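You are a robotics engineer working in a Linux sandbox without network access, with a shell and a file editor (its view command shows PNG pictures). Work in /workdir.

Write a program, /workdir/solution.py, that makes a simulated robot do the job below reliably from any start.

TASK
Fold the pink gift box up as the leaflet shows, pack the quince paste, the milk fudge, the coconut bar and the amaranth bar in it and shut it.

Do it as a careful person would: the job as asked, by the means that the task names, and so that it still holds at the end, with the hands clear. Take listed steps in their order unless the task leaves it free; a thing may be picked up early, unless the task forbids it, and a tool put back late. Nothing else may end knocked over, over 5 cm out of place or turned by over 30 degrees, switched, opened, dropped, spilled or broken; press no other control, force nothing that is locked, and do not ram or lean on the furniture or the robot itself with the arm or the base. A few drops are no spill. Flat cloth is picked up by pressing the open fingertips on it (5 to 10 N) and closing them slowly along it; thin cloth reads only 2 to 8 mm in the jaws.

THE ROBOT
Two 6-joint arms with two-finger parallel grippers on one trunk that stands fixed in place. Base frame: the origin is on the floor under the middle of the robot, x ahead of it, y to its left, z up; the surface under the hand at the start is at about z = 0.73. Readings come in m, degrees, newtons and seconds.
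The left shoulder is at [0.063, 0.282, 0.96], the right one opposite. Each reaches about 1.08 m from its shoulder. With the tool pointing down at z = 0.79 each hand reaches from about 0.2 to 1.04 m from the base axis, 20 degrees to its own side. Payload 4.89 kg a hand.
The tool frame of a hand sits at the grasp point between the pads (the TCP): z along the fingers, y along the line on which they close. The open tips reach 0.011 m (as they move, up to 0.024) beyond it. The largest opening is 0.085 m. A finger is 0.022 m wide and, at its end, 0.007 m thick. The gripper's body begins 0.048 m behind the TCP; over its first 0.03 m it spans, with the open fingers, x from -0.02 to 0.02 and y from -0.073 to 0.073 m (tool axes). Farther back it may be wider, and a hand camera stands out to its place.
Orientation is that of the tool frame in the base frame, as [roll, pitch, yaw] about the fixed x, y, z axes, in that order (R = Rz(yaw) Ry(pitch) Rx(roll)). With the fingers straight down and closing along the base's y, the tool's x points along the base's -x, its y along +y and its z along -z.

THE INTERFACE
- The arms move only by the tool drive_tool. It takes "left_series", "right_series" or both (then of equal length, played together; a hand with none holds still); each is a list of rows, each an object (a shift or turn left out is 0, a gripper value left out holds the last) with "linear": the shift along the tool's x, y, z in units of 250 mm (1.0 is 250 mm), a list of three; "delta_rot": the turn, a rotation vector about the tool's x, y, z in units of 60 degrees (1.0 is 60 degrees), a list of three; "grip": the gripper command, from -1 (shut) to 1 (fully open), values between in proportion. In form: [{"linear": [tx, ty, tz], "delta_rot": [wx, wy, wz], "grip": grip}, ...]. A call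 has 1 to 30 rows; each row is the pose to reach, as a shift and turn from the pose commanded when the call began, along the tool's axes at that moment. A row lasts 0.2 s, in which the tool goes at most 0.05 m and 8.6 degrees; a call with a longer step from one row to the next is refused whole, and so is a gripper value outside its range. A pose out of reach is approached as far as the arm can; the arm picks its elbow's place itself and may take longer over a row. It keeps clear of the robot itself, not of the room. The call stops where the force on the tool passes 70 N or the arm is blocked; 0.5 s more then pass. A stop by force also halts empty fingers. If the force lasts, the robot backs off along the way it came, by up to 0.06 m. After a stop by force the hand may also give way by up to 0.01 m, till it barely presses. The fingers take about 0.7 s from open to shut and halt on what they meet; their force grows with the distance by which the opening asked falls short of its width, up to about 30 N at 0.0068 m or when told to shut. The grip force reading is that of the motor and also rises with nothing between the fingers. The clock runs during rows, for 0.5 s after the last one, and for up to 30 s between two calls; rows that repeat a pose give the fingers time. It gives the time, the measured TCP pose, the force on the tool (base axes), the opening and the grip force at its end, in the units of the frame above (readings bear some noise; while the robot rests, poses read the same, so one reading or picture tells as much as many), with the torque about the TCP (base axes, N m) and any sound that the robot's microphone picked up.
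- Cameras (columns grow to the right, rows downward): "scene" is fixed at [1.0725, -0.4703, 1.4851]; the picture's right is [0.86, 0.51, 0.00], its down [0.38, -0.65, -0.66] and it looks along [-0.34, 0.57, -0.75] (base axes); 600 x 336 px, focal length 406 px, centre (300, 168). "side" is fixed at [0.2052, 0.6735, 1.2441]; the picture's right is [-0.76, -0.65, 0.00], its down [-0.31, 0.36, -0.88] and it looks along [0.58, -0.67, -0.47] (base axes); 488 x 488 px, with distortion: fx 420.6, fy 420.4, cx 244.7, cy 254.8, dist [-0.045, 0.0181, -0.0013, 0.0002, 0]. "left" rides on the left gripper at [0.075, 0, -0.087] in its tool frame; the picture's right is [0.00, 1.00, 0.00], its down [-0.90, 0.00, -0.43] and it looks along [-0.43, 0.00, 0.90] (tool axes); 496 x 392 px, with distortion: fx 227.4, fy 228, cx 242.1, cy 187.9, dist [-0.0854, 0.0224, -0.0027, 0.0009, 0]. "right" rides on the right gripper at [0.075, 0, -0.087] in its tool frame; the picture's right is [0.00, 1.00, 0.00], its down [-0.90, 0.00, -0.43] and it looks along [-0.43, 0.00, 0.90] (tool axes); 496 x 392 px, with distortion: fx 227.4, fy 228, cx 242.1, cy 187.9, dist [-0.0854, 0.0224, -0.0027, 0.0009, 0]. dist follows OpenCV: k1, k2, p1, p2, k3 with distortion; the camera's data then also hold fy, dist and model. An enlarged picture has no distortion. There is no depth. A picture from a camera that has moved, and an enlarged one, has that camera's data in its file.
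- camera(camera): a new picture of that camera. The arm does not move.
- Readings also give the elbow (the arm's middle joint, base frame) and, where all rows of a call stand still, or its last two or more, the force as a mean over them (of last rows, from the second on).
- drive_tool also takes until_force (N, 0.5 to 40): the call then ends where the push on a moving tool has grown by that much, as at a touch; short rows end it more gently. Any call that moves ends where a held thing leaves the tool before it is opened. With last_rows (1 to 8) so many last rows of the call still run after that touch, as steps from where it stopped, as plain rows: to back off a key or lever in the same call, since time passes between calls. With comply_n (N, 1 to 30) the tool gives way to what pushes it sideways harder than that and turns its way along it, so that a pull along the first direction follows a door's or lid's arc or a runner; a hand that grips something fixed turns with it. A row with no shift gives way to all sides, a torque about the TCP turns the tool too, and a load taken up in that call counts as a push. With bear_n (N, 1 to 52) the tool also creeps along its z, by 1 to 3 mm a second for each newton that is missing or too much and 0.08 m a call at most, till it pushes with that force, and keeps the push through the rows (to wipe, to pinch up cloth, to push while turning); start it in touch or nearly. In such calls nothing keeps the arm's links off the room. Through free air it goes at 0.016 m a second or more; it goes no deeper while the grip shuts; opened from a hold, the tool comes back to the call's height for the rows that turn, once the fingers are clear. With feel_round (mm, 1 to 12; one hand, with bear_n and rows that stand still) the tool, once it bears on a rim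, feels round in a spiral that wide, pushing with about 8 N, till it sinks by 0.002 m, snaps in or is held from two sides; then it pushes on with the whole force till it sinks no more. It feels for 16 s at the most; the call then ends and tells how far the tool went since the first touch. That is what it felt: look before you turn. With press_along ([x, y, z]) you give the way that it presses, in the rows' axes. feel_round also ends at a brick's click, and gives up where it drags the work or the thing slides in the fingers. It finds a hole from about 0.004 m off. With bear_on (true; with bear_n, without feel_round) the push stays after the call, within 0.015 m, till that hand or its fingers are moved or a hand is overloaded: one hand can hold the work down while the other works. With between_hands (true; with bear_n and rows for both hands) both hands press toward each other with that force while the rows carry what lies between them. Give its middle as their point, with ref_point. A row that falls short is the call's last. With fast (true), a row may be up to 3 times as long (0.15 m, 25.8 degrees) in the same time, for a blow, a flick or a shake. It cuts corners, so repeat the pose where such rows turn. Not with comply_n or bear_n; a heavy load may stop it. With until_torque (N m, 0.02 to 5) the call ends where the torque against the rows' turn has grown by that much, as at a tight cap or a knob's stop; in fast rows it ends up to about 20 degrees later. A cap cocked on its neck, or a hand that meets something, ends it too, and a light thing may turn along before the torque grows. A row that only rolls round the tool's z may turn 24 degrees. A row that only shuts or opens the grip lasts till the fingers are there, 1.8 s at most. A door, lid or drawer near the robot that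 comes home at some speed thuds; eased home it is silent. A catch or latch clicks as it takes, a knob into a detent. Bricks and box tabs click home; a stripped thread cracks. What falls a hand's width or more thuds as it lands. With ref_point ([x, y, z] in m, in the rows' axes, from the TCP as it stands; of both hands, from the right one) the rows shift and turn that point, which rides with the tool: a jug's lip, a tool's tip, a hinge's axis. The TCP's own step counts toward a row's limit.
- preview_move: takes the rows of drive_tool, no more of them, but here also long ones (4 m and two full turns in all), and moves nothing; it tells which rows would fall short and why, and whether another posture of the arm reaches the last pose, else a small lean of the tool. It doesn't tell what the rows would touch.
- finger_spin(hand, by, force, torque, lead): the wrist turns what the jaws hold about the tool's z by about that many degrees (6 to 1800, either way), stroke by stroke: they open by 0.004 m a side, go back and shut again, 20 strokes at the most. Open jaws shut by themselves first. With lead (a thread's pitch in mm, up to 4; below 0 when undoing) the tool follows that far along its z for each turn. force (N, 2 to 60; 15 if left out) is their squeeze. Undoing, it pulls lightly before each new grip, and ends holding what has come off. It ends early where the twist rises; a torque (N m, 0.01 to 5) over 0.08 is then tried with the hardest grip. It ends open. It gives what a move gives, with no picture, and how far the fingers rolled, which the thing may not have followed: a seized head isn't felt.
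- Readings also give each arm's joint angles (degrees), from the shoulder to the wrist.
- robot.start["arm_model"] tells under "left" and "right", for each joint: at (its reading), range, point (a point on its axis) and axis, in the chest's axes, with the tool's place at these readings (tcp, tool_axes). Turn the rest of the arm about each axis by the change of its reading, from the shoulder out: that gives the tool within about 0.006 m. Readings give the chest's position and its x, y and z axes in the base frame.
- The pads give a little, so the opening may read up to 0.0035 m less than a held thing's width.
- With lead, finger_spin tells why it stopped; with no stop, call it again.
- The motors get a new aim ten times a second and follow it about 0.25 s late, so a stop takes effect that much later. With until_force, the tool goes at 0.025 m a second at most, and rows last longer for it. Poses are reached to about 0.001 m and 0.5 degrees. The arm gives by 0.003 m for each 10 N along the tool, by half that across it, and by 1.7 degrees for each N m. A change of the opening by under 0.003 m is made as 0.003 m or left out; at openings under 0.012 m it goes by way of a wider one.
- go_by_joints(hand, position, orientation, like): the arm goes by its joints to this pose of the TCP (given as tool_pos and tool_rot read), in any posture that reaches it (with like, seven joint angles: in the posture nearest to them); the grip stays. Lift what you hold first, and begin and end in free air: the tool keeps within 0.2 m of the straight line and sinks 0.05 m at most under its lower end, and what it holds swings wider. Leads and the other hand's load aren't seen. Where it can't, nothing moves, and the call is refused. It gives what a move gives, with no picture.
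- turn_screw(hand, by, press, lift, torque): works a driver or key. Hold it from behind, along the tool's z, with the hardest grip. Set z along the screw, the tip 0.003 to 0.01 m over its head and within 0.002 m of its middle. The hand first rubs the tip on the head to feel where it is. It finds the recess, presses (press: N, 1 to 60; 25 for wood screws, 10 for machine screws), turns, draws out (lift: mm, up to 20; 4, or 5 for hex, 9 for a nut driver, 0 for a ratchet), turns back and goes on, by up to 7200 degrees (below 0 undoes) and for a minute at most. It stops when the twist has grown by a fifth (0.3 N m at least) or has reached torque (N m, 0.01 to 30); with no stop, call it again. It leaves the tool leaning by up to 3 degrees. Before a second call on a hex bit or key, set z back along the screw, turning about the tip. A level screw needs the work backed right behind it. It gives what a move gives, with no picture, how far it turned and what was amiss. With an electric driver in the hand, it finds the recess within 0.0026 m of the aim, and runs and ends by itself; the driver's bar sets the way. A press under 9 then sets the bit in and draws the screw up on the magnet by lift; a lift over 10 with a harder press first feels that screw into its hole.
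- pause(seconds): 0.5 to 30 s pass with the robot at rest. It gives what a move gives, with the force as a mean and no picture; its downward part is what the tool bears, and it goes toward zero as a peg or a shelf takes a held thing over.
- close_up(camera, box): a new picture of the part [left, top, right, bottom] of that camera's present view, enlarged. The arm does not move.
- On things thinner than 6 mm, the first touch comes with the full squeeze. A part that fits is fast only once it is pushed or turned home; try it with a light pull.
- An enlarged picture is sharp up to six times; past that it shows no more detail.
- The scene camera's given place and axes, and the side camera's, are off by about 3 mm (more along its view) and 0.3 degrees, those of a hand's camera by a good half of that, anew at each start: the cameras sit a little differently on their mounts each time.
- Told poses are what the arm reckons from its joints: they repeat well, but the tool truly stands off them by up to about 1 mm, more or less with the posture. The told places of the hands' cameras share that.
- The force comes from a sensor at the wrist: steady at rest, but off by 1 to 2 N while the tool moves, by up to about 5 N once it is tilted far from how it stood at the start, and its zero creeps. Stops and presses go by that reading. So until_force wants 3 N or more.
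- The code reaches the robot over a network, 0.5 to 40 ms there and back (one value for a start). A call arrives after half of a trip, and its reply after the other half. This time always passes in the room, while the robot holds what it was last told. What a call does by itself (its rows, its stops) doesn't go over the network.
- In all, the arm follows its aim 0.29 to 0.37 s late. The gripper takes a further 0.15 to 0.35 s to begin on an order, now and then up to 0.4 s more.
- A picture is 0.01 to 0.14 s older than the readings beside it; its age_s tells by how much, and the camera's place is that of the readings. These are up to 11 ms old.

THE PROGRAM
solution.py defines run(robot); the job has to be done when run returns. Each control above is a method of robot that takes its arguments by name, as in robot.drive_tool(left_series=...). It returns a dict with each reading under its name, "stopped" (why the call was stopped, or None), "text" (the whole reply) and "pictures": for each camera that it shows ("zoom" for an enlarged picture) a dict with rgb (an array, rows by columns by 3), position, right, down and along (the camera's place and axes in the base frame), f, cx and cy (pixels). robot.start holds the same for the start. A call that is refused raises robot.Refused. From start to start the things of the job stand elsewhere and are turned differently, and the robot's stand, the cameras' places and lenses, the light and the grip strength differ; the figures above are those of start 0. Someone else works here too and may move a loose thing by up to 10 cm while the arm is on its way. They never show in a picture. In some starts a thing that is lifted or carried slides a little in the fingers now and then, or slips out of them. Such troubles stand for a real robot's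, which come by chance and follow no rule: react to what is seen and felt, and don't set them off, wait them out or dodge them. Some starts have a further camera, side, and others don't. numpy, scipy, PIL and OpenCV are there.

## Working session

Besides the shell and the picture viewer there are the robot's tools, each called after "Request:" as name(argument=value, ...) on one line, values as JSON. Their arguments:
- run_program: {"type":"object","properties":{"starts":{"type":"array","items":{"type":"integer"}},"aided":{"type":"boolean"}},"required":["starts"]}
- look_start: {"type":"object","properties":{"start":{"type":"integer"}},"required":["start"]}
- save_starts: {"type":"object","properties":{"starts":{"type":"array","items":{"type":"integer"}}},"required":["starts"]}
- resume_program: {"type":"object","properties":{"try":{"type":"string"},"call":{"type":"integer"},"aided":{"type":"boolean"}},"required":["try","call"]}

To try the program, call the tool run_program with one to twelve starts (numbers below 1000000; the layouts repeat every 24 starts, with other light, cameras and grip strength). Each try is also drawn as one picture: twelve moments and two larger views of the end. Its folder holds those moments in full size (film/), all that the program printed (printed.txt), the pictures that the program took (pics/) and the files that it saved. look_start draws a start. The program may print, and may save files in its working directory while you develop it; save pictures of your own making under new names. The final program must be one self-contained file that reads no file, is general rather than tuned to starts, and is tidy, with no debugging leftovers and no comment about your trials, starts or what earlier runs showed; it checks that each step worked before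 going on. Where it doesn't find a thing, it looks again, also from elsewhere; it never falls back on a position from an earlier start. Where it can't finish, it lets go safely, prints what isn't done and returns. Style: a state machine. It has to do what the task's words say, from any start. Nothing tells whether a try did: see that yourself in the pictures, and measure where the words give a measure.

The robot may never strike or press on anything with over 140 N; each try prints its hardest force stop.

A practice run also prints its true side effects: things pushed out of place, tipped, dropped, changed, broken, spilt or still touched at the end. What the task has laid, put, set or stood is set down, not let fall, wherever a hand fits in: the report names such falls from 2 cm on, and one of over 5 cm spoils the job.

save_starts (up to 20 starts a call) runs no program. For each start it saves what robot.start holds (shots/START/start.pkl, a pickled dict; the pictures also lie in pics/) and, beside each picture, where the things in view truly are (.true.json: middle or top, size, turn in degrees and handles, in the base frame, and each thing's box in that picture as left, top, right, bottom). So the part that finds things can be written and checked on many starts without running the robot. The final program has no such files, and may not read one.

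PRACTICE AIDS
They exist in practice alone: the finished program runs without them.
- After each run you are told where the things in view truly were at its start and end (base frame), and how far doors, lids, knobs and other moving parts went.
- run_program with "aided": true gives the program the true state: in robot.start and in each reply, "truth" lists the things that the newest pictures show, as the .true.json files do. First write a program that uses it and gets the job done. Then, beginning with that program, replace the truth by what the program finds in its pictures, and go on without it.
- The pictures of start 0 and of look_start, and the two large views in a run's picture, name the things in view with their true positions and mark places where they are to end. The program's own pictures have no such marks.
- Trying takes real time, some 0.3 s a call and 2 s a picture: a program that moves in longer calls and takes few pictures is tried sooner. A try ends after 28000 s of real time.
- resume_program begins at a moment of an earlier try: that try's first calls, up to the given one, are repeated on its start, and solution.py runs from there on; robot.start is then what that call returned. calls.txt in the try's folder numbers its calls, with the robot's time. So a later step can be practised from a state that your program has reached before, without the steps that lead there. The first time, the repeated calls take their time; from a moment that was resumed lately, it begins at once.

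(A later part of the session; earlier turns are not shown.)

```bash
cd /workdir; cat src/g_job.py
```

```text
class State(Enum):
    SURVEY = auto()
    PARK = auto()
    DRAG = auto()
    BACK_WALL = auto()
    FRONT_WALL = auto()
    EARS = auto()
    SIDE_WALLS = auto()
    SLIDE = auto()
    PACK = auto()
    WINGS = auto()
    FLAP = auto()
    LID = auto()
    RECOVER = auto()
    GIVE_UP = auto()
    END = auto()


# How often a state may be entered: 4 times, unless it is listed here.
MOST_VISITS = {State.SURVEY: 45, State.PARK: 14, State.DRAG: 16, State.EARS: 6, State.SIDE_WALLS: 6, State.PACK: 12,
               State.WINGS: 6, State.RECOVER: 14}
# The leaflet's steps in their order, each with the least angles of the hinges that show it done.
STEPS = {State.BACK_WALL: {"back wall": 70},
         State.FRONT_WALL: {"front wall": 75},
         State.EARS: {f"{hand} {end} ear": 78 for hand in HANDS for end in ("front", "back")},
         State.SIDE_WALLS: {f"{hand} inner wall": 90 for hand in HANDS},
         State.PACK: {},
         State.WINGS: {f"{hand} wing": 70 for hand in HANDS},
         State.FLAP: {"flap": 40},
         State.LID: {"lid": 85}}
# The ways a side wall may stand (outer wall, top, inner wall): flat, sprung back, wrapped loosely, locked.
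WALL_SHAPES = FLAT, _, _, LOOSE, LOCKED = (0, 0, 0), (30, 50, 0), (52, 50, 55), (89, 88, 89), (90, 90, 90)
VANTAGES = ((0.68, 0.2, 1.2), (0.62, 0.32, 1.17), (0.74, 0.16, 1.14))
LOOK_FROM = ((190, 10, 180), (33, 0, -90))
STAND_BY = ((290, 0, 170), UPRIGHT, OPENING)


class Job:
    """One method for each state: it does its step, measures the result and names the next state."""

    def __init__(self, robot):
        self.arms = Arms(robot)
        self.eyes = Eyes(self.arms)
        self.grid = Grid(*AREA, 0.002)
        self.box = BoxFrame((0.75, 0, TABLE_HEIGHT), 0)
        self.table = self.site = None
        self.angles = {}
        self.sweets, self.packed = {}, {}
        self.holds = {}
        self.load = None
        self.visits = Counter()
        self.misses = 0

    def work(self, state=State.SURVEY):
        while state is not State.END:
            self.visits[state] += 1
            if self.visits[state] > MOST_VISITS.get(state, 4):
                state = State.GIVE_UP
            try:
                state = getattr(self, state.name.lower())()
            except (Setback, self.arms.robot.Refused) as setback:
                print(f"{state.name}: {setback}")
                state = State.END if state is State.GIVE_UP else State.RECOVER

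    # What is done, and what comes next

    def undone(self, step, hand=""):
        if step is State.PACK:
            return [name for name in TINTS if name not in self.packed]
        return [hinge for hinge, least in STEPS[step].items() if hinge.startswith(hand) and self.angles.get(hinge, 0) < least]

    def side_to_do(self, step, first):
        return next(box for box in (self.frame(first), self.frame(-first)) if self.undone(step, box.worker))

    def next_step(self):
        if not self.holds and self.misplaced():
            return State.PARK
        if self.off_site() > 1:
            return State.SLIDE if not self.undone(State.FRONT_WALL) else State.DRAG
        return next((step for step in STEPS if self.undone(step)), State.END)

    def packing_pose(self):
        return BoxFrame(self.site.to_base((0, INLAND_Y - OVERHANG_Y, 0)), self.site.yaw)

    def goal(self):
        """Where the box belongs: over the table's edge until its walls are up, then wholly on the table."""
        return self.site.facing(1) if self.undone(State.SIDE_WALLS) else self.packing_pose()

    def off_site(self):
        """How far the box is from there, in units of what is tolerable."""
        x, y, _ = self.goal().from_base(self.box.origin)
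        slack = 1 if not self.angles else 2 if self.undone(State.SIDE_WALLS) else 5
        return max(abs(x) / 8, abs(y) / 3, abs(wrapped(self.box.yaw - self.site.yaw)) / 1.2) / slack

    def frame(self, way=1):
        return self.box.facing(way * self.site.side)

    # Looking

    def views_from_above(self):
        x, y, z = VANTAGES[self.misses % len(VANTAGES)]
        self.arms.fly({hand: [(np.array([x, way * y, z]), attitude(0, 0, 180), OPENING)] for hand, way in zip(HANDS, (1, -1))})
        views = []
        for hand, way in zip(HANDS, (1, -1)):
            corners = [(x, way * side, TABLE_HEIGHT) for x, side in ((0.47, 0.55), (0.47, -0.1), (1.12, 0.6), (1.12, -0.1))]
            views += self.eyes.look(np.array(corners), hand)
        return views

    def find_box(self, views):
        yaws = self.site.yaw + np.arange(-60, 61, 4) if self.angles else range(-180, 180, 4)
        box = search_box(views, self.box, self.angles, yaws)
        if self.angles:
            box = search_box(views, box, self.angles, box.yaw + np.arange(-20, 21, 4))
        box, _, agreement = fit_box(views, box, self.angles)
        if agreement > 0.3:
            self.box = box
        return agreement > 0.3

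    def inspect_blank(self, views):
        """Looks at the blank closely from two sides with each hand, which also shows how the cameras sit."""
        x, y, _ = self.box.to_base(BLANK_MIDDLE)
        for ahead, camera in ((0.03, 180), (0.0, 90)):
            self.arms.fly({hand: [(np.array([min(x + ahead, 0.76), y + way * 0.12, TABLE_HEIGHT + 0.19]),
                                   attitude(0, 0, way * camera), OPENING)] for hand, way in zip(HANDS, (1, -1))})
            views = views + self.eyes.look(box_points(self.box, {}), *HANDS)
        self.box = fit_box(views, self.box, {}, mounts=self.eyes.mounts)[0]

    def inspect_box(self):
        """Measures the pose of the standing box from both sides."""
        self.arms.fly({box.worker: [box.tips(*LOOK_FROM)] for box in (self.frame(), self.frame(-1))})
        views = self.eyes.look(box_points(self.box, self.angles), *HANDS)
        box, _, agreement = fit_box(views, self.box, self.angles)
        if agreement < 0.35:
            raise Setback("the box is not where it was")
        self.box = box

    def verify(self, views):
        if not in_place(views, self.box, self.angles):
            raise Setback("the box has been moved")

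    def examine(self, box, settings):
        """The working hand looks at the box and notes which of these settings its hinges have."""
        self.arms.fly({box.worker: [box.tips(*LOOK_FROM)]})
        views = self.eyes.look(box_points(self.box, *({**self.angles, **setting} for setting in settings)), box.worker)
        self.angles.update(likeliest(views, self.box, self.angles, settings))
        self.verify(views)
        return views[0]

    def find_sweets(self, views):
        names = self.undone(State.PACK)
        allowed = self.table.open_ground()
        if self.angles:
            allowed &= ~grown(self.grid.paint([footprint(self.box, -86, 86, -54, 54)]), 6)
        self.sweets = named(search_sweets(views, self.grid, range(0, 180, 15), len(names), allowed), names)
        missing = [name for name in names if name not in self.sweets]
        if missing and not self.undone(State.SIDE_WALLS):
            self.find_in_box(missing[0])
        return len(self.sweets) + len(self.packed) == len(TINTS)

    def find_in_box(self, name):
        """Looks into the box for a sweet besides those that are known to be there."""
        box = self.frame()
        self.stand_by()
        grid = Grid(box.origin - 0.12, box.origin + 0.12, 0.0015)
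        free = grid.paint([footprint(box, -64, 64, -37, 37)]) & ~grid.paint(sweet.outline() for sweet in self.packed.values())
        self.arms.fly({box.worker: [box.tips(point, (0, 0, -90), OPENING) for point in ((120, -20, 170), (0, 15, 240))]})
        views = self.eyes.look(footprint(box, -90, 90, -60, 60), box.worker)
        for sweet in search_sweets(views, grid, range(0, 180, 6), 1, free, box.origin):
            self.packed[name] = sweet

    # Holding the box

    def hold(self, box, take, release):
        """This frame's holding hand takes the box over from its working hand."""
        if box.holder not in self.holds:
            self.holds[box.holder] = release, box
            take(self.arms, box)
        self.let_go(box.worker)

    def let_go(self, hand):
        if hand in self.holds:
            release, box = self.holds.pop(hand)
            release(self.arms, box)

    def stand_by(self, *hands):
        self.arms.fly({box.worker: [box.tips(*STAND_BY)] for box in (self.site, self.site.mirror()) if box.worker in (hands or HANDS)})

    def free_hands(self):
        if self.load:
            put_back(self.arms, *self.load)
        self.load = None
        for hand in sorted(HANDS, key=lambda hand: hand in self.holds):
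            self.arms.settle(hand)
            self.let_go(hand)
            self.arms.withdraw(hand)

    # Making room for the work

    def box_side(self, thing):
        """1 for a thing to the right of the box's site, -1 for one to its left."""
        return 1 if self.site.facing(1).from_base(thing.origin)[0] > 0 else -1

    def nearest_hand(self, sweet):
        return self.site.facing(self.box_side(sweet)).worker

    def busy_ground(self):
        outlines = [footprint(self.site, *zone) for zone in HAND_ZONES]
        if not self.angles:
            outlines += swept_outlines(drag_plan(self.box, self.site))
        return self.grid.gauge(self.grid.paint(outlines))

    def neighbours(self, name):
        return self.grid.gauge(self.grid.paint(sweet.outline() for other, sweet in self.sweets.items() if other != name))

    def other_things(self):
        return self.grid.gauge(self.table.behind_edge & ~self.table.bare)

    def box_ground(self, box):
        """The ground under the standing box and its spread wings."""
        return self.grid.gauge(self.grid.paint([footprint(box, -90, 90, -56, 56), footprint(box, -122, 122, 48, 60)]))

    def standing_ground(self):
        return self.box_ground(self.box) if self.angles else self.grid.gauge(self.grid.paint([]))

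    def reaches(self, grip):
        return self.arms.stretch(grip.hand, grip.at(100)) < ARM_REACH

    def packing_grip(self, name, tilt):
        """The best grip by a sweet's ends that leads on to the box; None if it cannot be taken so where it lies."""
        sweet, neighbours, things = self.sweets[name], self.neighbours(name), self.other_things()
        box = self.box_ground(self.packing_pose() if self.undone(State.SIDE_WALLS) else self.box)
        grips = [grip for grip in grips_on(sweet, [self.nearest_hand(sweet)], [tilt], [SWEET_LENGTH])
                 if self.reaches(grip) and neighbours(grip.fingers()) > 3 and box(grip.sweep()) > 8
                 and abs(self.site.from_base(sweet.origin)[0]) > 160]
        return max(grips, key=lambda grip: min(things(grip.sweep()), 15) - abs(grip.yaw + 90) / 20, default=None)

    def misplaced(self):
        """The sweets that lie in the work's way or cannot be taken well."""
        busy, folding = self.busy_ground(), self.undone(State.SIDE_WALLS)
        return [name for name, sweet in self.sweets.items()
                if folding and busy(sweet.outline()) < 8 or not all(self.packing_grip(name, tilt) for tilt in PACKING_TILTS)]

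    def parking_grip(self, name):
        sweet, neighbours, box, things = self.sweets[name], self.neighbours(name), self.standing_ground(), self.other_things()
        grips = list(filter(self.reaches, grips_on(sweet, HANDS, (6, 18, 30))))
        if not grips:
            raise Setback(f"the {name} is out of reach")
        return max(grips, key=lambda grip: 4 * min(neighbours(grip.fingers()), 8) + 8 * min(box(grip.body()), 6)
                   + min(things(grip.body()), 10) / 2 - grip.tilt / 6 + 20 * (grip.hand == self.nearest_hand(sweet)))

    def parking_place(self, name, grip):
        """The grip's pose at the roomiest place that is out of the work's way and easy to reach."""
        busy, neighbours, box, things = self.busy_ground(), self.neighbours(name), self.standing_ground(), self.other_things()
        brink, side = self.grid.gauge(~self.table.bare), self.box_side(grip)
        spots = np.dstack([self.grid.x, self.grid.y, np.full_like(self.grid.x, TABLE_HEIGHT)])[::3, ::3][self.table.bare[::3, ::3]]
        spots = spots[self.site.facing(side).from_base(spots)[:, 0] > 0]
        choices = []
        for yaw in (yaw for yaw in (-175, -90, -5) if abs(yaw - grip.yaw) < 135):
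            goal = grip.moved((0, 0, 0), yaw)
            sweet = Sweet((0, 0, 0), yaw + 90 * (grip.span < SWEET_LENGTH))
            again = max(grips_on(sweet, [grip.hand], [6], [SWEET_LENGTH]), key=lambda again: side * again.yaw)
            outline, fingers, body = (spots[:, None] + points[::2] for points in (
                sweet.outline(), np.vstack([goal.fingers(), again.fingers()]), np.vstack([goal.body(), again.body()])))
            poses = [goal.at(100)] + [again.leaning(tilt).at(100) for tilt in PACKING_TILTS]
            stretch = np.max([self.arms.stretch(grip.hand, (spots + position, axes)) for position, axes, _ in poses], 0)
            room = np.min([busy(outline) - 14, brink(outline) - 6, neighbours(fingers) - 8, neighbours(outline) - 26,
                           (ARM_REACH - 0.015 - stretch) * 1000], 0)
            passage = np.min([box((spots - grip.origin)[:, None] * share
                                  + grip.moved(grip.origin, grip.yaw + (yaw - grip.yaw) * share).body()[::2])
                              for share in np.linspace(0.125, 1, 8)], 0)
            score = (np.minimum(room, 12) * 4 + np.minimum(passage, 6) * 6 + np.minimum(things(body), 20) / 2
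                     - np.linalg.norm(spots - grip.origin, axis=1) * 40 - abs(again.yaw + 90) / 30)
            choices.append((score.max(), room[score.argmax()], yaw, tuple(spots[score.argmax()])))
        _, room, yaw, spot = max(choices)
        if room < 0:
            raise Setback(f"there is no room to set the {name} aside")
        return grip.moved(spot, yaw)

    def sight_sweet(self, name, grip, heights):
        """Looks at a sweet from one height after another, as glare may hide it, and aims the grip anew."""
        sweet = self.sweets[name]
        for height in heights:
            self.arms.fly({grip.hand: [grip.open_at(height)]})
            found = confirm_sweet(*self.eyes.look(footprint(sweet, -55, 55, -45, 45), grip.hand), sweet)
            if found:
                self.sweets[name] = found
                return grip.moved(found.origin, grip.yaw + found.yaw - sweet.yaw)
        raise Setback(f"the {name} is not where it was")

    def pick_up(self, name, grip):
        """Closes in on a sweet, looking on the way, and takes it. Returns the grip as made."""
        self.arms.fly({grip.hand: [grip.open_at(130)]})
        for heights in ((100, 140), (40, 70, 100)):
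            grip = self.sight_sweet(name, grip, heights)
        self.arms.fly({grip.hand: [grip.open_at(30)]})
        if not close_on_sweet(self.arms, grip, name):
            self.arms.move({grip.hand: [grip.open_at(0)] * 2})
            raise Setback(f"the fingers missed the {name}")
        return grip

    def free_slot(self, hand):
        """The side and row for the next sweet, and the height of what it will lie on."""
        own = 1 if hand == "right" else -1
        packed = self.grid.gauge(self.grid.paint(sweet.outline() for sweet in self.packed.values()))
        for side, row in ((own, BACK_ROW), (own, FRONT_ROW), (-own, BACK_ROW), (-own, FRONT_ROW)):
            if packed(footprint(self.box.facing(side), SLOT_X - 33, SLOT_X + 33, row - 14, row + 14)) > 0:
                return side, row, CARD
        return own, BACK_ROW, CARD + SWEET_HEIGHT

    # The states

    def survey(self):
        """Finds the box and the sweets from above."""
        views = self.views_from_above()
        found = self.find_box(views)
        if found:
            if not self.angles and (self.site is None or self.off_site() < 2):
                self.inspect_blank(views)
            if self.site is None:
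                self.table = Table(views, self.grid, self.box)
            found = self.find_sweets(views)
        if not found:
            self.misses += 1
            return State.SURVEY if self.misses < 9 else State.GIVE_UP
        self.table.bare |= grown(self.grid.paint(sweet.outline() for sweet in self.sweets.values()), 9) & self.table.behind_edge
        self.site = self.site or choose_site(self.table)
        if self.angles:
            self.stand_by()
            self.inspect_box()
        return self.next_step()

    def park(self):
        """Sets aside a sweet that lies in the way."""
        name = max(self.misplaced(), key=lambda name: min(self.neighbours(name)(self.parking_grip(name).fingers()), 8))
        grip = self.parking_grip(name)
        goal = self.parking_place(name, grip)
        self.stand_by()
        grip = self.pick_up(name, grip)
        way = [grip.at(28), goal.at(28)]
        self.load = grip, way
        carry(self.arms, grip.hand, way[:1])
        carry(self.arms, grip.hand, way[1:])
        set_down(self.arms, goal)
        self.load = None
        return State.SURVEY

    def drag(self):
        """Drags the blank to the table's edge."""
        first, last = drag_plan(self.box, self.site)[:2]
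        holds = drag_holds(self.arms, self.table, first, last, flat=not self.angles)
        hover(self.arms, holds, 70)
        hover(self.arms, holds, 25)
        self.verify(self.eyes.look(box_points(self.box, self.angles), *HANDS))
        drag_blank(self.arms, holds, first, last)
        return State.SURVEY

    def back_wall(self):
        box = self.frame()
        if self.angles.get("back wall", 0) < 30:
            self.let_go(box.holder)
            self.stand_by()
            approach_blank(self.arms, box)
            self.verify(self.eyes.look(box_points(self.box, self.angles), *HANDS))
            self.holds[box.holder] = release_base, box
            lift_lid(self.arms, box)
        else:
            self.hold(box, press_base, release_base)
            go_behind_lid(self.arms, box, self.angles["back wall"], self.angles["lid"], -8)
        set_back_wall(self.arms, box)
        self.examine(box, [{"back wall": wall, "lid": lid} for wall in range(0, 96, 4) for lid in (0, -16)])
        if self.angles["back wall"] < 30:
            self.angles.clear()
            raise Setback("the finger missed the lid")
        self.arms.lift_off(box.holder)
        del self.holds[box.holder]
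        return self.next_step()

    def front_wall(self):
        box = self.frame()
        self.hold(box, press_base, release_base)
        set_front_wall(self.arms, box)
        self.examine(box, [{"front wall": angle} for angle in range(90, -1, -5)])
        return self.next_step()

    def ears(self):
        box = self.side_to_do(State.EARS, -1)
        self.hold(box, pinch_front_wall, release_front_wall)
        self.arms.fly({box.worker: [box.tips(*LOOK_FROM)]})
        ears = self.undone(State.EARS, box.worker)
        for ear in ears:
            (set_front_ear if "front" in ear else set_back_ear)(self.arms, box)
        view = self.examine(box, [{"back wall": wall} for wall in range(72, 93, 4)])
        self.angles.update({ear: edge_angle(view, self.box, self.angles, ear) for ear in ears})
        return self.next_step()

    def side_walls(self):
        box = self.side_to_do(State.SIDE_WALLS, 1)
        hinges = [f"{box.worker} {part}" for part in ("outer wall", "wall top", "inner wall")]
        self.hold(box, pinch_front_wall, release_front_wall)
        if (self.angles["lid"] < -8 or self.angles["back wall"] < 82) and self.visits[State.SIDE_WALLS] <= 2:
            nudge_upright(self.arms, box, 18)
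            self.examine(box, [{"back wall": wall, "lid": lid} for wall in range(72, 93, 3) for lid in (-16, -8, 0)])
            return State.SIDE_WALLS
        self.arms.fly({box.worker: [box.tips(*LOOK_FROM)]})
        clicks = self.arms.clicks
        (wrap_side_wall if self.angles.get(hinges[0], 0) < 45 else straddle_side_wall)(self.arms, box)
        if squeeze_side_wall(self.arms, box) < 9:
            for y in (WALL_Y, 22, -28):
                if self.arms.clicks < clicks + 2:
                    press_side_wall(self.arms, box, y)
        shapes = [shape for shape in WALL_SHAPES if shape != (LOOSE if self.arms.clicks > clicks else LOCKED)]
        self.examine(box, [dict(zip(hinges, shape)) for shape in shapes])
        return self.next_step()

    def slide(self):
        """Brings the standing box to where it belongs."""
        box = self.frame(-1 if self.site.worker in self.holds else 1)
        self.hold(box, pinch_front_wall, release_front_wall)
        self.box = self.goal()
        box = self.box.facing(box.side)
        self.holds[box.holder] = release_front_wall, box
        slide_box(self.arms, box)
        self.let_go(box.holder)
        self.inspect_box()
        return self.next_step()

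    def pack(self):
        name = self.undone(State.PACK)[0]
        hand = self.nearest_hand(self.sweets[name])
        side, row, floor = self.free_slot(hand)
        box, own = self.box.facing(side), self.box.facing(1 if hand == "right" else -1)
        self.arms.fly({hand: [own.tips(*STAND_BY)], own.holder: [own.mirror().tips(*LOOK_FROM)]})
        grip = self.pick_up(name, self.packing_grip(name, PACKING_TILTS[row < 0]))
        over, down = way_to_box(grip, box, row), way_into_box(grip, box, row, floor)
        self.load = grip, over + down
        carry(self.arms, hand, over[:3])
        self.verify(self.eyes.glance(box_points(self.box, self.angles), own.holder))
        carry(self.arms, hand, over[3:])
        self.verify(self.eyes.glance(box_points(self.box, self.angles), own.holder))
        carry(self.arms, hand, down, stride=17)
        self.load = None
        release_in_box(self.arms, grip, box, row)
        slot = Sweet(box.to_base((SLOT_X, row, 0)), box.yaw)
        found = confirm_sweet(*self.eyes.look(footprint(box, -85, 85, -55, 55), hand), slot)
        self.stand_by(hand)
        if not found:
            return State.SURVEY
        self.packed[name] = Sweet(found.origin, found.yaw)
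        del self.sweets[name]
        if not self.sweets:
            self.inspect_box()
        return self.next_step()

    def wings(self):
        box = self.side_to_do(State.WINGS, -1)
        wing = f"{box.worker} wing"
        self.let_go(box.worker)
        self.hold(box, pinch_flap, release_flap)
        set_wing(self.arms, box)
        self.angles[wing] = edge_angle(self.examine(box, [{wing: 0}, {wing: 84}]), self.box, self.angles, wing)
        return self.next_step()

    def flap(self):
        box = self.frame()
        self.let_go(box.worker)
        self.hold(box, pinch_flap, release_flap)
        self.holds[box.worker] = leave_back, box.mirror()
        back_box(self.arms, box.mirror())
        set_flap(self.arms, box)
        del self.holds[box.holder]
        self.examine(box.mirror(), [{"flap": flap, "lid": lid} for flap in range(0, 81, 4) for lid in (0, 6)])
        return self.next_step()

    def lid(self):
        box = self.frame(-1)
        self.hold(box, back_box, leave_back)
        tuck_flap(self.arms, box, self.angles["lid"], self.angles["flap"])
        self.let_go(box.holder)
        press_lid(self.arms, box)
        self.examine(box, [{"lid": 90, "flap": 90}] + [{"lid": lid, "flap": 52} for lid in range(0, 75, 4)]
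                     + [{"lid": lid, "flap": 96} for lid in range(70, 85, 4)])
        return self.next_step()

    def recover(self):
        self.free_hands()
        return State.SURVEY

    def give_up(self):
        print("Not done:", ", ".join(part for step in STEPS for part in self.undone(step)))
        self.free_hands()
        return State.END


def run(robot):
    Job(robot).work()
```

```bash
cd /workdir; cat src/b_card.py src/c_vision.py src/d_scene.py
```

```text
# The blank, in the box's frame. Each panel: the panel it hangs on, a point of its hinge, the way it
# points from there when flat, and its outline. All hinges read 0 degrees when flat and 90 when shut.
CARD = 1.6
HALF_WIDTH, HALF_DEPTH, WALL, LID, FLAP = 83.4, 53.4, 52.4, 104.5, 46.4
RIM = CARD / 2 + WALL


def rectangle(x0, x1, y0, y1):
    return [(x0, y0), (x1, y0), (x1, y1), (x0, y1)]


def arc(x, y, radius, first, last):
    return [(x + radius * cos(angle), y + radius * sin(angle)) for angle in np.linspace(first, last, 7)]


def mirrored(outline, x=1, y=1):
    return [(x * point[0], y * point[1]) for point in outline]


def blank_panels():
    panels = {
        "base": (None, (0, 0), (0, 1), rectangle(-85.85, 85.85, -53.4, 53.4)),
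        "front wall": ("base", (0, -53.4), (0, -1),
                       [(-83.4, -53.4), (-83.4, -105.7), *arc(0, -105.7, 11, 180, 0), (83.4, -105.7), (83.4, -53.4)]),
        "back wall": ("base", (0, 53.4), (0, 1), rectangle(-83.4, 83.4, 53.4, 105.8)),
        "lid": ("back wall", (0, 105.8), (0, 1), rectangle(-77.8, 77.8, 105.8, 210.3)),
        "flap": ("lid", (0, 210.3), (0, 1),
                 [(73.6, 210.3), *arc(49.6, 232.7, 24, 0, 90), *arc(-49.6, 232.7, 24, 90, 180), (-73.6, 210.3)])}
    ear = [(83.4, 55.5), (129, 56), (132.7, 59.7), (132.7, 88), (108, 102), (83.4, 104)]
    inner = [(142.65, 51.3), (192.8, 48.2), (192.8, 37.5), (194.6, 37.5), (194.6, 18.5), (192.8, 18.5)]
    wing = [(77.8, 107.8), (85, 108.8), (92, 112.7), (99.5, 119), (107, 128.5), (114, 140), (121.5, 152),
            (121.5, 189.5), (77.8, 205.5)]
    for side, hand in ((-1, "left"), (1, "right")):
        for name, parent, hinge, outline in (
                ("front ear", "front wall", 83.4, mirrored(ear, y=-1)), ("back ear", "back wall", 83.4, ear),
                ("outer wall", "base", 85.85, rectangle(85.85, 137.8, -54.3, 54.3)),
                ("wall top", hand + " outer wall", 137.8, rectangle(137.8, 142.65, -51.5, 51.5)),
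                ("inner wall", hand + " wall top", 142.65, inner + mirrored(inner[::-1], y=-1)),
                ("wing", "lid", 77.8, wing)):
            panels[f"{hand} {name}"] = (parent, (side * hinge, 0), (side, 0), mirrored(outline, x=side))
    return panels


def edge_points(outline, spacing=5.0):
    """Points along an outline, and the way out of it at each."""
    corners = np.array([(x, y, 0.0) for x, y in outline])
    following = np.roll(corners, -1, 0)
    sense = np.sign(np.cross(corners, following)[:, 2].sum())
    points, outward = [], []
    for first, last in zip(corners, following):
        count = round(np.linalg.norm(last - first) / spacing)
        points += [first + (last - first) * (step + 0.5) / count for step in range(count)]
        outward += [sense * unit(np.cross(last - first, UP))] * count
    return np.array(points), np.array(outward)


PANELS = blank_panels()
OUTLINES = {name: np.array([(x, y, 0.0) for x, y in panel[3]]) for name, panel in PANELS.items()}
EDGES = {name: edge_points(panel[3]) for name, panel in PANELS.items()}


def folded(box, angles, parts):
    """Where points given on the flat panels are in the base frame, with the hinges at these angles."""
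    places = {None: (np.eye(3), UP * CARD / 2)}
    for name, (parent, hinge, outward, _) in PANELS.items():
        rotation, shift = places[parent]
        fold, pivot = turn((outward[1], -outward[0], 0), angles.get(name, 0.0)), np.array([*hinge, 0.0])
        places[name] = rotation @ fold, shift + rotation @ (pivot - fold @ pivot)
    return {name: box.facing(1).to_base(points @ places[name][0].T + places[name][1]) for name, points in parts.items()}


DARK = 3.5
AREA = ((0.44, -0.6), (1.12, 0.6))


class View:
    """An enlarged picture from a hand's camera. Its channels: redness, yellowness and brightness, all logarithmic."""

    def __init__(self, hand, picture, mount=np.zeros(6)):
        self.hand, self.mount = hand, mount
        self.position = np.array(picture["position"], float)
        self.axes = np.column_stack([picture["right"], picture["down"], picture["along"]]).astype(float)
        self.focal, self.centre = picture["f"], np.array([picture["cx"], picture["cy"]]) - 0.5
        red, green, blue = cv2.split(np.log(cv2.GaussianBlur(np.float32(picture["rgb"]), (0, 0), 0.7) + 10))
        self.colour = cv2.merge([red - green, (red + green) / 2 - blue, (red + green + blue) / 3])

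    def project(self, points, mount=None):
        """Pixels of base-frame points. `mount` corrects the camera's place (mm) and aim (degrees)."""
        mount = self.mount if mount is None else mount
        seen = (points - self.position) @ self.axes - mount[:3] / 1000
        seen = seen + np.cross(seen, np.radians(mount[3:]))
        return self.centre + self.focal * seen[..., :2] / np.maximum(seen[..., 2:], 1e-3)

    def read(self, pixels):
        """The colours at an array (rows, columns, 2) of pixels; NaN outside the picture."""
        return cv2.remap(self.colour, np.float32(np.clip(pixels, -9, 9999)), None, cv2.INTER_LINEAR,
                         borderValue=(math.nan,) * 3)


class Eyes:
    """Takes pictures with the hands' cameras, enlarged round what matters."""

    def __init__(self, arms):
        self.arms = arms
        self.mounts = {hand: np.zeros(6) for hand in HANDS}
        self.whole = {hand: (View(hand, arms.robot.camera(camera=hand)["pictures"][hand]), *arms.pose(hand)) for hand in HANDS}

    def look(self, points, *hands):
        """Views from hands that have only just stopped."""
        self.arms.wait(0.5)
        return self.glance(points, *hands)

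    def glance(self, points, *hands):
        views = []
        for hand in hands:
            whole, first, first_axes = self.whole[hand]
            position, axes = self.arms.pose(hand)
            pixels = whole.project(first + (points - position) @ axes @ first_axes.T)
            frame = np.clip([pixels.min(0) - 12, pixels.max(0) + 12], 0, whole.colour.shape[1::-1])
            if np.any(frame[1] - frame[0] < 24):
                raise Setback(f"the {hand} camera does not show what it should")
            reply = self.arms.robot.close_up(camera=hand, box=np.int32(frame).ravel().tolist())
            views.append(View(hand, reply["pictures"]["zoom"], self.mounts[hand]))
        return views


class Grid:
    """A level raster in the base frame: rows along x, columns along y."""

    def __init__(self, low, high, step):
        self.low, self.step = np.array(low[:2], float), step
        self.x, self.y = np.meshgrid(np.arange(low[0], high[0], step), np.arange(low[1], high[1], step), indexing="ij")

    def photo(self, view, height):
        return view.read(view.project(np.dstack([self.x, self.y, np.full_like(self.x, height)])))

    def place(self, cell):
        return self.low + np.asarray(cell) * self.step

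    def paint(self, outlines):
        """The cells inside any of these base-frame polygons."""
        mask = np.zeros(self.x.shape, np.uint8)
        for outline in outlines:
            cells = (np.asarray(outline)[:, :2] - self.low) / self.step
            cv2.fillPoly(mask, [np.int32(np.round(cells[:, ::-1] * 16))], 1, shift=4)
        return mask > 0

    def gauge(self, mask):
        """A function that tells how near (mm) a set of base-frame points comes to these cells."""
        distance = np.minimum(cv2.distanceTransform(np.uint8(~mask), cv2.DIST_L2, 5), 999) * self.step * 1000

        def nearest(points):
            cells = np.clip(np.int32(np.round((points[..., :2] - self.low) / self.step)), 0, np.array(mask.shape) - 1)
            return distance[cells[..., 0], cells[..., 1]].min(-1)

        return nearest


def blend(photos):
    """The mean of the photos that show each cell; NaN where none does."""
    photos = np.array(photos)
    count = np.isfinite(photos).sum(0)
    return np.where(count > 0, np.nansum(photos, 0) / np.maximum(count, 1), np.nan).astype(np.float32)


def grown(mask, cells):
    return cv2.distanceTransform(np.uint8(~mask), cv2.DIST_L2, 5) <= cells


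def filtered(image, kernel):
    """The mean of an image over a mask centred on each cell."""
    return cv2.filter2D(image, -1, np.float32(kernel / kernel.sum()))


def silhouette(view, box, angles):
    """The panels' outlines as the camera sees them against the table."""
    return [view.position + (outline - view.position) * ((view.position[2] - box.origin[2])
                                                         / np.maximum(view.position[2] - outline[:, 2:], 0.02))
            for outline in folded(box, angles, OUTLINES).values()]


def search_box(views, guess, angles, yaws):
    """The box's rough pose: where its shape is redder than its surroundings by most."""
    grid = Grid(*AREA, 0.004)
    photos = np.array([grid.photo(view, TABLE_HEIGHT) for view in views])
    redness = np.clip(photos[..., 0] - np.maximum(photos[..., 1] - 0.3, 0), -0.1, 0.25)
    redness = np.float32(np.nan_to_num(redness) / np.maximum(np.isfinite(redness).sum(0), 1))
    stamp = Grid(guess.origin - 70 * grid.step, guess.origin + 70.5 * grid.step, grid.step)
    best = (-math.inf, None)
    for yaw in yaws:
        shapes = [stamp.paint(silhouette(view, BoxFrame(guess.origin, yaw), angles)) for view in views]
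        contrast = sum(filtered(red, shape) - filtered(red, grown(shape, 6) & ~shape) for red, shape in zip(redness, shapes))
        cell = np.unravel_index(contrast.argmax(), contrast.shape)
        if contrast[cell] > best[0]:
            best = contrast[cell], BoxFrame((*grid.place(cell), TABLE_HEIGHT), yaw)
    return best[1]


def coverage(view, box, angles):
    """The pixels in which the camera would see card."""
    covered = np.zeros(view.colour.shape[:2], np.uint8)
    for outline in folded(box, angles, OUTLINES).values():
        cv2.fillPoly(covered, [np.int32(np.clip(view.project(outline), -4000, 4000) * 16)], 1, shift=4)
    return covered


def card_votes(view, box, angles):
    """For each pixel: 1 if it has the card's tint, -1 if it has another, 0 if it is too dark to tell."""
    redness, yellowness, brightness = cv2.split(view.colour)
    sample = (coverage(view, box, angles) > 0) & (brightness > DARK) & (redness > 0.1)
    pink = np.median(view.colour[sample], 0) if sample.any() else (1.0, 0.0)
    return np.where((redness > 0.6 * pink[0]) & (yellowness < pink[1] + 0.17), 1, -1) * (brightness > DARK)


def likeliest(views, box, angles, settings):
    """The setting of some hinges under which the box's shape covers the pink in the views best."""
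    votes = [card_votes(view, box, angles) for view in views]
    return max(settings, key=lambda setting: sum(np.sum(vote * coverage(view, box, {**angles, **setting}))
                                                 for view, vote in zip(views, votes)))


def in_place(views, box, angles):
    """Whether the box's shape covers the pink better where the box is thought to be than a little beside that."""
    votes = [card_votes(view, box, angles) for view in views]
    margins = []
    for shift in ((16, 0, 0), (-16, 0, 0), (0, 16, 0), (0, -16, 0)):
        beside = BoxFrame(box.to_base(shift), box.yaw)
        changes = [np.int8(coverage(view, box, angles)) - np.int8(coverage(view, beside, angles)) for view in views]
        margins.append(sum(np.sum(vote * change) for vote, change in zip(votes, changes))
                       / max(1, sum(map(np.count_nonzero, changes))))
    return np.mean(margins) > 0.25 and min(margins) > -0.25


def edge_angle(view, box, angles, name):
    """Ears and wings stand against other card, so their angle is found from the contrast across their upper edge."""
    points, outward = EDGES[name]
    upper = points[(outward[:, 1] * np.sign(points[:, 1]) > 0.6) & (abs(points[:, 0] - PANELS[name][1][0]) > 8)]

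    def contrast(angle):
        pixels = view.project(folded(box, {**angles, name: angle}, {name: upper})[name])
        normal = unit(pixels[-1] - pixels[0])[::-1] * (1, -1)
        profile = view.read(pixels[:, None] + np.arange(-4, 5)[:, None] * normal)[..., 2]
        return np.median(np.nan_to_num(np.ptp(profile, axis=1)))

    return max(range(-24, 125, 3), key=contrast)


def outline_marks(view, box, angles, reach):
    """Looks up to `reach` mm across the model's silhouette for the step from pink card to something else.

    Returns which edge points are on the silhouette, which of them were found, their pixels and normals."""
    points, beside = (np.vstack(list(folded(box, angles, {name: edge[0] + out * edge[1] for name, edge in EDGES.items()})
                                     .values())) for out in (0, 1))
    along = np.vstack(list(folded(box, angles, {name: edge[0] + np.cross(edge[1], UP) for name, edge in EDGES.items()})
                           .values()))
    pixels = view.project(points)
    tangents = view.project(along) - pixels
    tangents /= np.linalg.norm(tangents, axis=1, keepdims=True) + 1e-9
    normals = tangents[:, ::-1] * (1, -1)
    normals *= np.sign(np.sum(normals * (view.project(beside) - pixels), 1, keepdims=True))
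    scale = view.focal / np.linalg.norm(points - view.position, axis=1)[:, None, None] / 1000

    def across(offsets, shift=0.0):
        return np.float32(pixels[:, None] + scale * (offsets[:, None] * normals[:, None] + shift * tangents[:, None]))

    cover = cv2.remap(coverage(view, box, angles), across(np.array([-4.0, 2.5, 5.0])), None, cv2.INTER_NEAREST, borderValue=2)
    on_outline = (cover == (1, 0, 0)).all(1)
    offsets = np.arange(-reach - 3, reach + 3.1, 0.5)
    profile = np.mean([view.read(across(offsets, shift)) for shift in (-1.5, 0, 1.5)], 0)
    smooth = cv2.blur(profile, (5, 1))
    drop = np.nan_to_num(smooth[:, :-6, 0] - smooth[:, 6:, 0])
    drop[~(smooth[:, 6:, 2] > DARK) | ~(smooth[:, :-6, 0] > 0.1) | ~(smooth[:, :-6, 1] < 0.45)] = 0
    peak = drop.argmax(1)
    weights = np.maximum(drop - drop.max(1, keepdims=True) * 0.6, 0) * (abs(np.arange(drop.shape[1]) - peak[:, None]) < 7)
    found = on_outline & (drop.max(1) > 0.1)
    distance = weights @ offsets[3:-3] / (weights.sum(1) + 1e-9)
    return on_outline, found, pixels + scale[:, 0] * distance[:, None] * normals, normals / scale[:, 0]


def fit_box(views, box, angles, hinges=(), mounts=None, reaches=(14, 7, 4, 3)):
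    """Fits the box's pose, the hinges named and, if given, the cameras' mounts to the silhouette in the views.

    Returns the pose, all angles and the share of the silhouette that agrees with them."""
    parts = {name: edge[0] for name, edge in EDGES.items()}
    hands = list(mounts or ())
    start = np.r_[0, 0, 0, [angles[name] for name in hinges], np.zeros(6 * len(hands))]
    spread = np.r_[30, 30, 10, [10] * len(hinges), [1.5, 1.5, 2, 0.2, 0.2, 0.2] * len(hands)]

    def model(values):
        pose = BoxFrame(box.origin + (values[0] / 1000, values[1] / 1000, 0), box.yaw + values[2])
        return pose, {**angles, **dict(zip(hinges, values[3:]))}, dict(zip(hands, values[3 + len(hinges):].reshape(-1, 6)))

    def misses(values, marks):
        pose, bent, moved = model(values)
        points = np.vstack(list(folded(pose, bent, parts).values()))
        return np.concatenate([np.sum((view.project(points[found], moved.get(view.hand)) - pixels[found]) * normals[found], 1)
                               for view, (_, found, pixels, normals) in zip(views, marks)])

    values = start.copy()
    for reach in reaches:
        marks = [outline_marks(view, *model(values)[:2], reach) for view in views]
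        for _ in range(4):
            miss = misses(values, marks)
            slopes = np.array([misses(values + step, marks) - miss for step in np.eye(len(values)) * 0.01]) * 100
            weighted = slopes * 0.3 / (1 + (miss * 4 / reach) ** 2)
            values -= np.linalg.solve(weighted @ slopes.T + np.diag(spread ** -2.0),
                                      weighted @ miss + (values - start) / spread ** 2)
    pose, bent, moved = model(values)
    for hand in hands:
        mounts[hand][:] = moved[hand]
    return pose, bent, np.sum(abs(misses(values, marks)) < 1.8) / max(40, sum(mark[0].sum() for mark in marks))


def box_points(box, *settings):
    """The corners of all panels under each of these settings of the hinges."""
    return np.vstack([outline for angles in settings for outline in folded(box, angles, OUTLINES).values()])


class Table:
    """The table round the blank: its near edge and where its top is bare."""

    def __init__(self, views, grid, box):
        self.grid = grid
        card = grown(grid.paint(folded(box, {}, OUTLINES).values()), 4)
        strangeness = np.min([self._strangeness([view for view in views if view.hand == hand], box, card)
                              for hand in HANDS], 0)
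        self.edge = self._near_edge(np.where(card, np.nan, strangeness))
        self.behind_edge = self.inland(np.dstack([grid.x, grid.y])) > 0
        bare = strangeness < 0.09
        parts = cv2.connectedComponents(np.uint8(~grown(~grown(bare | card, 3), 3) & self.behind_edge))[1]
        self.bare = parts == np.bincount(parts[card & self.behind_edge]).argmax()

    def _strangeness(self, views, box, card):
        """How far each cell's tint is from that of the table next to the blank. Warm or cool light counts for less."""
        photo = cv2.medianBlur(np.nan_to_num(blend([self.grid.photo(view, box.origin[2]) for view in views]), nan=9.0), 5)
        ring = grown(card, 20) & ~card & (photo[..., 2] < 9)
        if ring.sum() < 500:
            return np.full(card.shape, 9.0)
        redder, yellower, _ = cv2.split(photo - np.median(photo[ring], 0))
        return np.hypot(np.maximum(redder, -0.45 * redder), yellower - 0.7 * redder)

    def _near_edge(self, strangeness):
        """The line x = slope * y + offset along which the table's colour begins."""
        window = np.lib.stride_tricks.sliding_window_view(np.minimum(strangeness, 0.15), 8, 0)
        step = np.nan_to_num(window[..., :4].mean(-1) - window[..., 4:].mean(-1)) * (strangeness[:-7] < 3)
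        rows = np.indices(step.shape)[0]
        best = (-math.inf,)
        for slope in np.arange(-0.2, 0.2, 0.002):
            votes = np.bincount(np.int32(rows - slope * self.grid.y[:-7] / self.grid.step + 200.5).ravel(), step.ravel())
            best = max(best, (votes.max(), slope, self.grid.low[0] + (votes.argmax() - 196.5) * self.grid.step))
        return best[1:]

    def inland(self, points):
        """How far (mm) base-frame points lie behind the near edge."""
        return (points[..., 0] - np.polyval(self.edge, points[..., 1])) * 1000

    def open_ground(self):
        """Where something of a sweet's size has mostly bare table round it."""
        distance = np.hypot(*(np.indices((49, 49)) - 24)) * self.grid.step
        return self.behind_edge & (filtered(np.float32(self.bare | ~self.behind_edge), abs(distance - 0.041) < 0.006) > 0.55)


SWEET_LENGTH, SWEET_WIDTH, SWEET_HEIGHT = 58.0, 34.0, 17.0
# How much redder and yellower each sweet's ends are than its paper band, in the order of packing.
TINTS = {"quince paste": (0.68, 0.36), "milk fudge": (0.30, 0.42), "coconut bar": (0.21, 0.99), "amaranth bar": (0.12, 0.32)}
SWEET_EDGE = edge_points(rectangle(-29, 29, -17, 17))[0]


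class Sweet(BoxFrame):
    """A sweet lying flat: X runs along it."""

    def __init__(self, origin, yaw, score=0.0, tint=None):
        super().__init__(origin, yaw)
        self.score, self.tint = score, tint

    def outline(self):
        return self.to_base(SWEET_EDGE)


def search_sweets(views, grid, yaws, count, allowed=True, near=None):
    """The best matches for a pale band between two warm-coloured ends.

    From close to a place `near`, the sides show as well and make a sweet look broader."""
    photo = np.full((*grid.x.shape, 3), np.nan, np.float32)
    nearest = np.full(grid.x.shape, np.inf)
    for view in views:
        part = grid.photo(view, TABLE_HEIGHT + SWEET_HEIGHT / 2000)
        distance = np.hypot(grid.x - view.position[0], grid.y - view.position[1]) + ~(part[..., 2] > DARK)
        better = np.isfinite(part[..., 0]) & (distance < nearest)
        photo[better], nearest[better] = part[better], distance[better]
    seen = np.isfinite(nearest) & allowed
    redness, yellowness, brightness = cv2.split(np.nan_to_num(photo))
    warmth = yellowness + 0.15 * redness
    sight = UP if near is None else views[0].position - near
    reach = round(0.052 / grid.step)
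    cells = np.dstack(np.indices((2 * reach + 1,) * 2) - reach) * grid.step * 1000
    scores = []
    for yaw in yaws:
        along, across = (cells @ heading(yaw + quarter)[:2] for quarter in (0, 90))
        skew, side_skew = (sight @ heading(yaw + quarter) / sight[2] * SWEET_HEIGHT / 2 for quarter in (0, 90))
        long, wide = SWEET_LENGTH / 2 + abs(skew), SWEET_WIDTH / 2 + abs(side_skew)

        def share(value, low, high):
            return np.clip(np.minimum(value - low, high - value) / (grid.step * 1000) + 0.5, 0, 1)

        band = share(along + skew, -12, 12) * share(across, -wide, wide)
        pale, dull = filtered(brightness - warmth, band), filtered(warmth, band)
        cues = []
        for way in (1, -1):
            end = share(way * along, 12 - way * skew, long) * share(across, -wide, wide)
            beyond = share(way * along, 12 - way * skew, long + 7) * share(across, -wide - 7, wide + 7) - end
            flank = share(along + skew, -12, 12) * share(way * across, wide, wide + 7)
            warm = filtered(warmth, end)
            cues += [warm - dull, warm - filtered(warmth, beyond), pale - filtered(brightness - warmth, end),
                     filtered(brightness, band) - filtered(brightness, flank) + 0.1]
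        scores.append(np.prod(np.maximum(cues, 0), 0) ** (1 / len(cues)))
    score, angle = np.max(scores, 0) * seen, np.argmax(scores, 0)
    sweets = []
    for _ in range(count):
        cell = np.unravel_index(score.argmax(), score.shape)
        sweet = Sweet((*grid.place(cell), TABLE_HEIGHT), yaws[angle[cell]], score[cell])
        if sweet.score < 0.25:
            break
        ends, band = (grid.paint(sweet.to_base([(x, y, 0) for x, y in rectangle(*span, -12, 12)]) for span in spans)
                      for spans in (((16, 25), (-25, -16)), ((-9, 9),)))
        sweet.tint = (np.nanmedian(photo[ends], 0) - np.nanmedian(photo[band], 0))[:2]
        score[grown(grid.paint([sweet.outline()]), 0.015 / grid.step)] = 0
        sweets.append(sweet)
    return sweets


def confirm_sweet(view, sweet):
    """The exact pose of a sweet that lies about where it is thought to; None if it does not."""
    grid = Grid(sweet.origin - 0.07, sweet.origin + 0.07, 0.001)
    close = np.hypot(grid.x - sweet.origin[0], grid.y - sweet.origin[1]) < 0.016
    found = search_sweets([view], grid, sweet.yaw + np.arange(-15, 16, 3), 1, close, sweet.origin)
    return found[0] if found else None


def named(sweets, names):
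    """Gives each sweet the name that suits its tint."""
    order = min(permutations(names, len(sweets)),
                key=lambda order: sum(np.sum((sweet.tint - TINTS[name]) ** 2) for name, sweet in zip(order, sweets)))
    return dict(zip(order, sweets))
```

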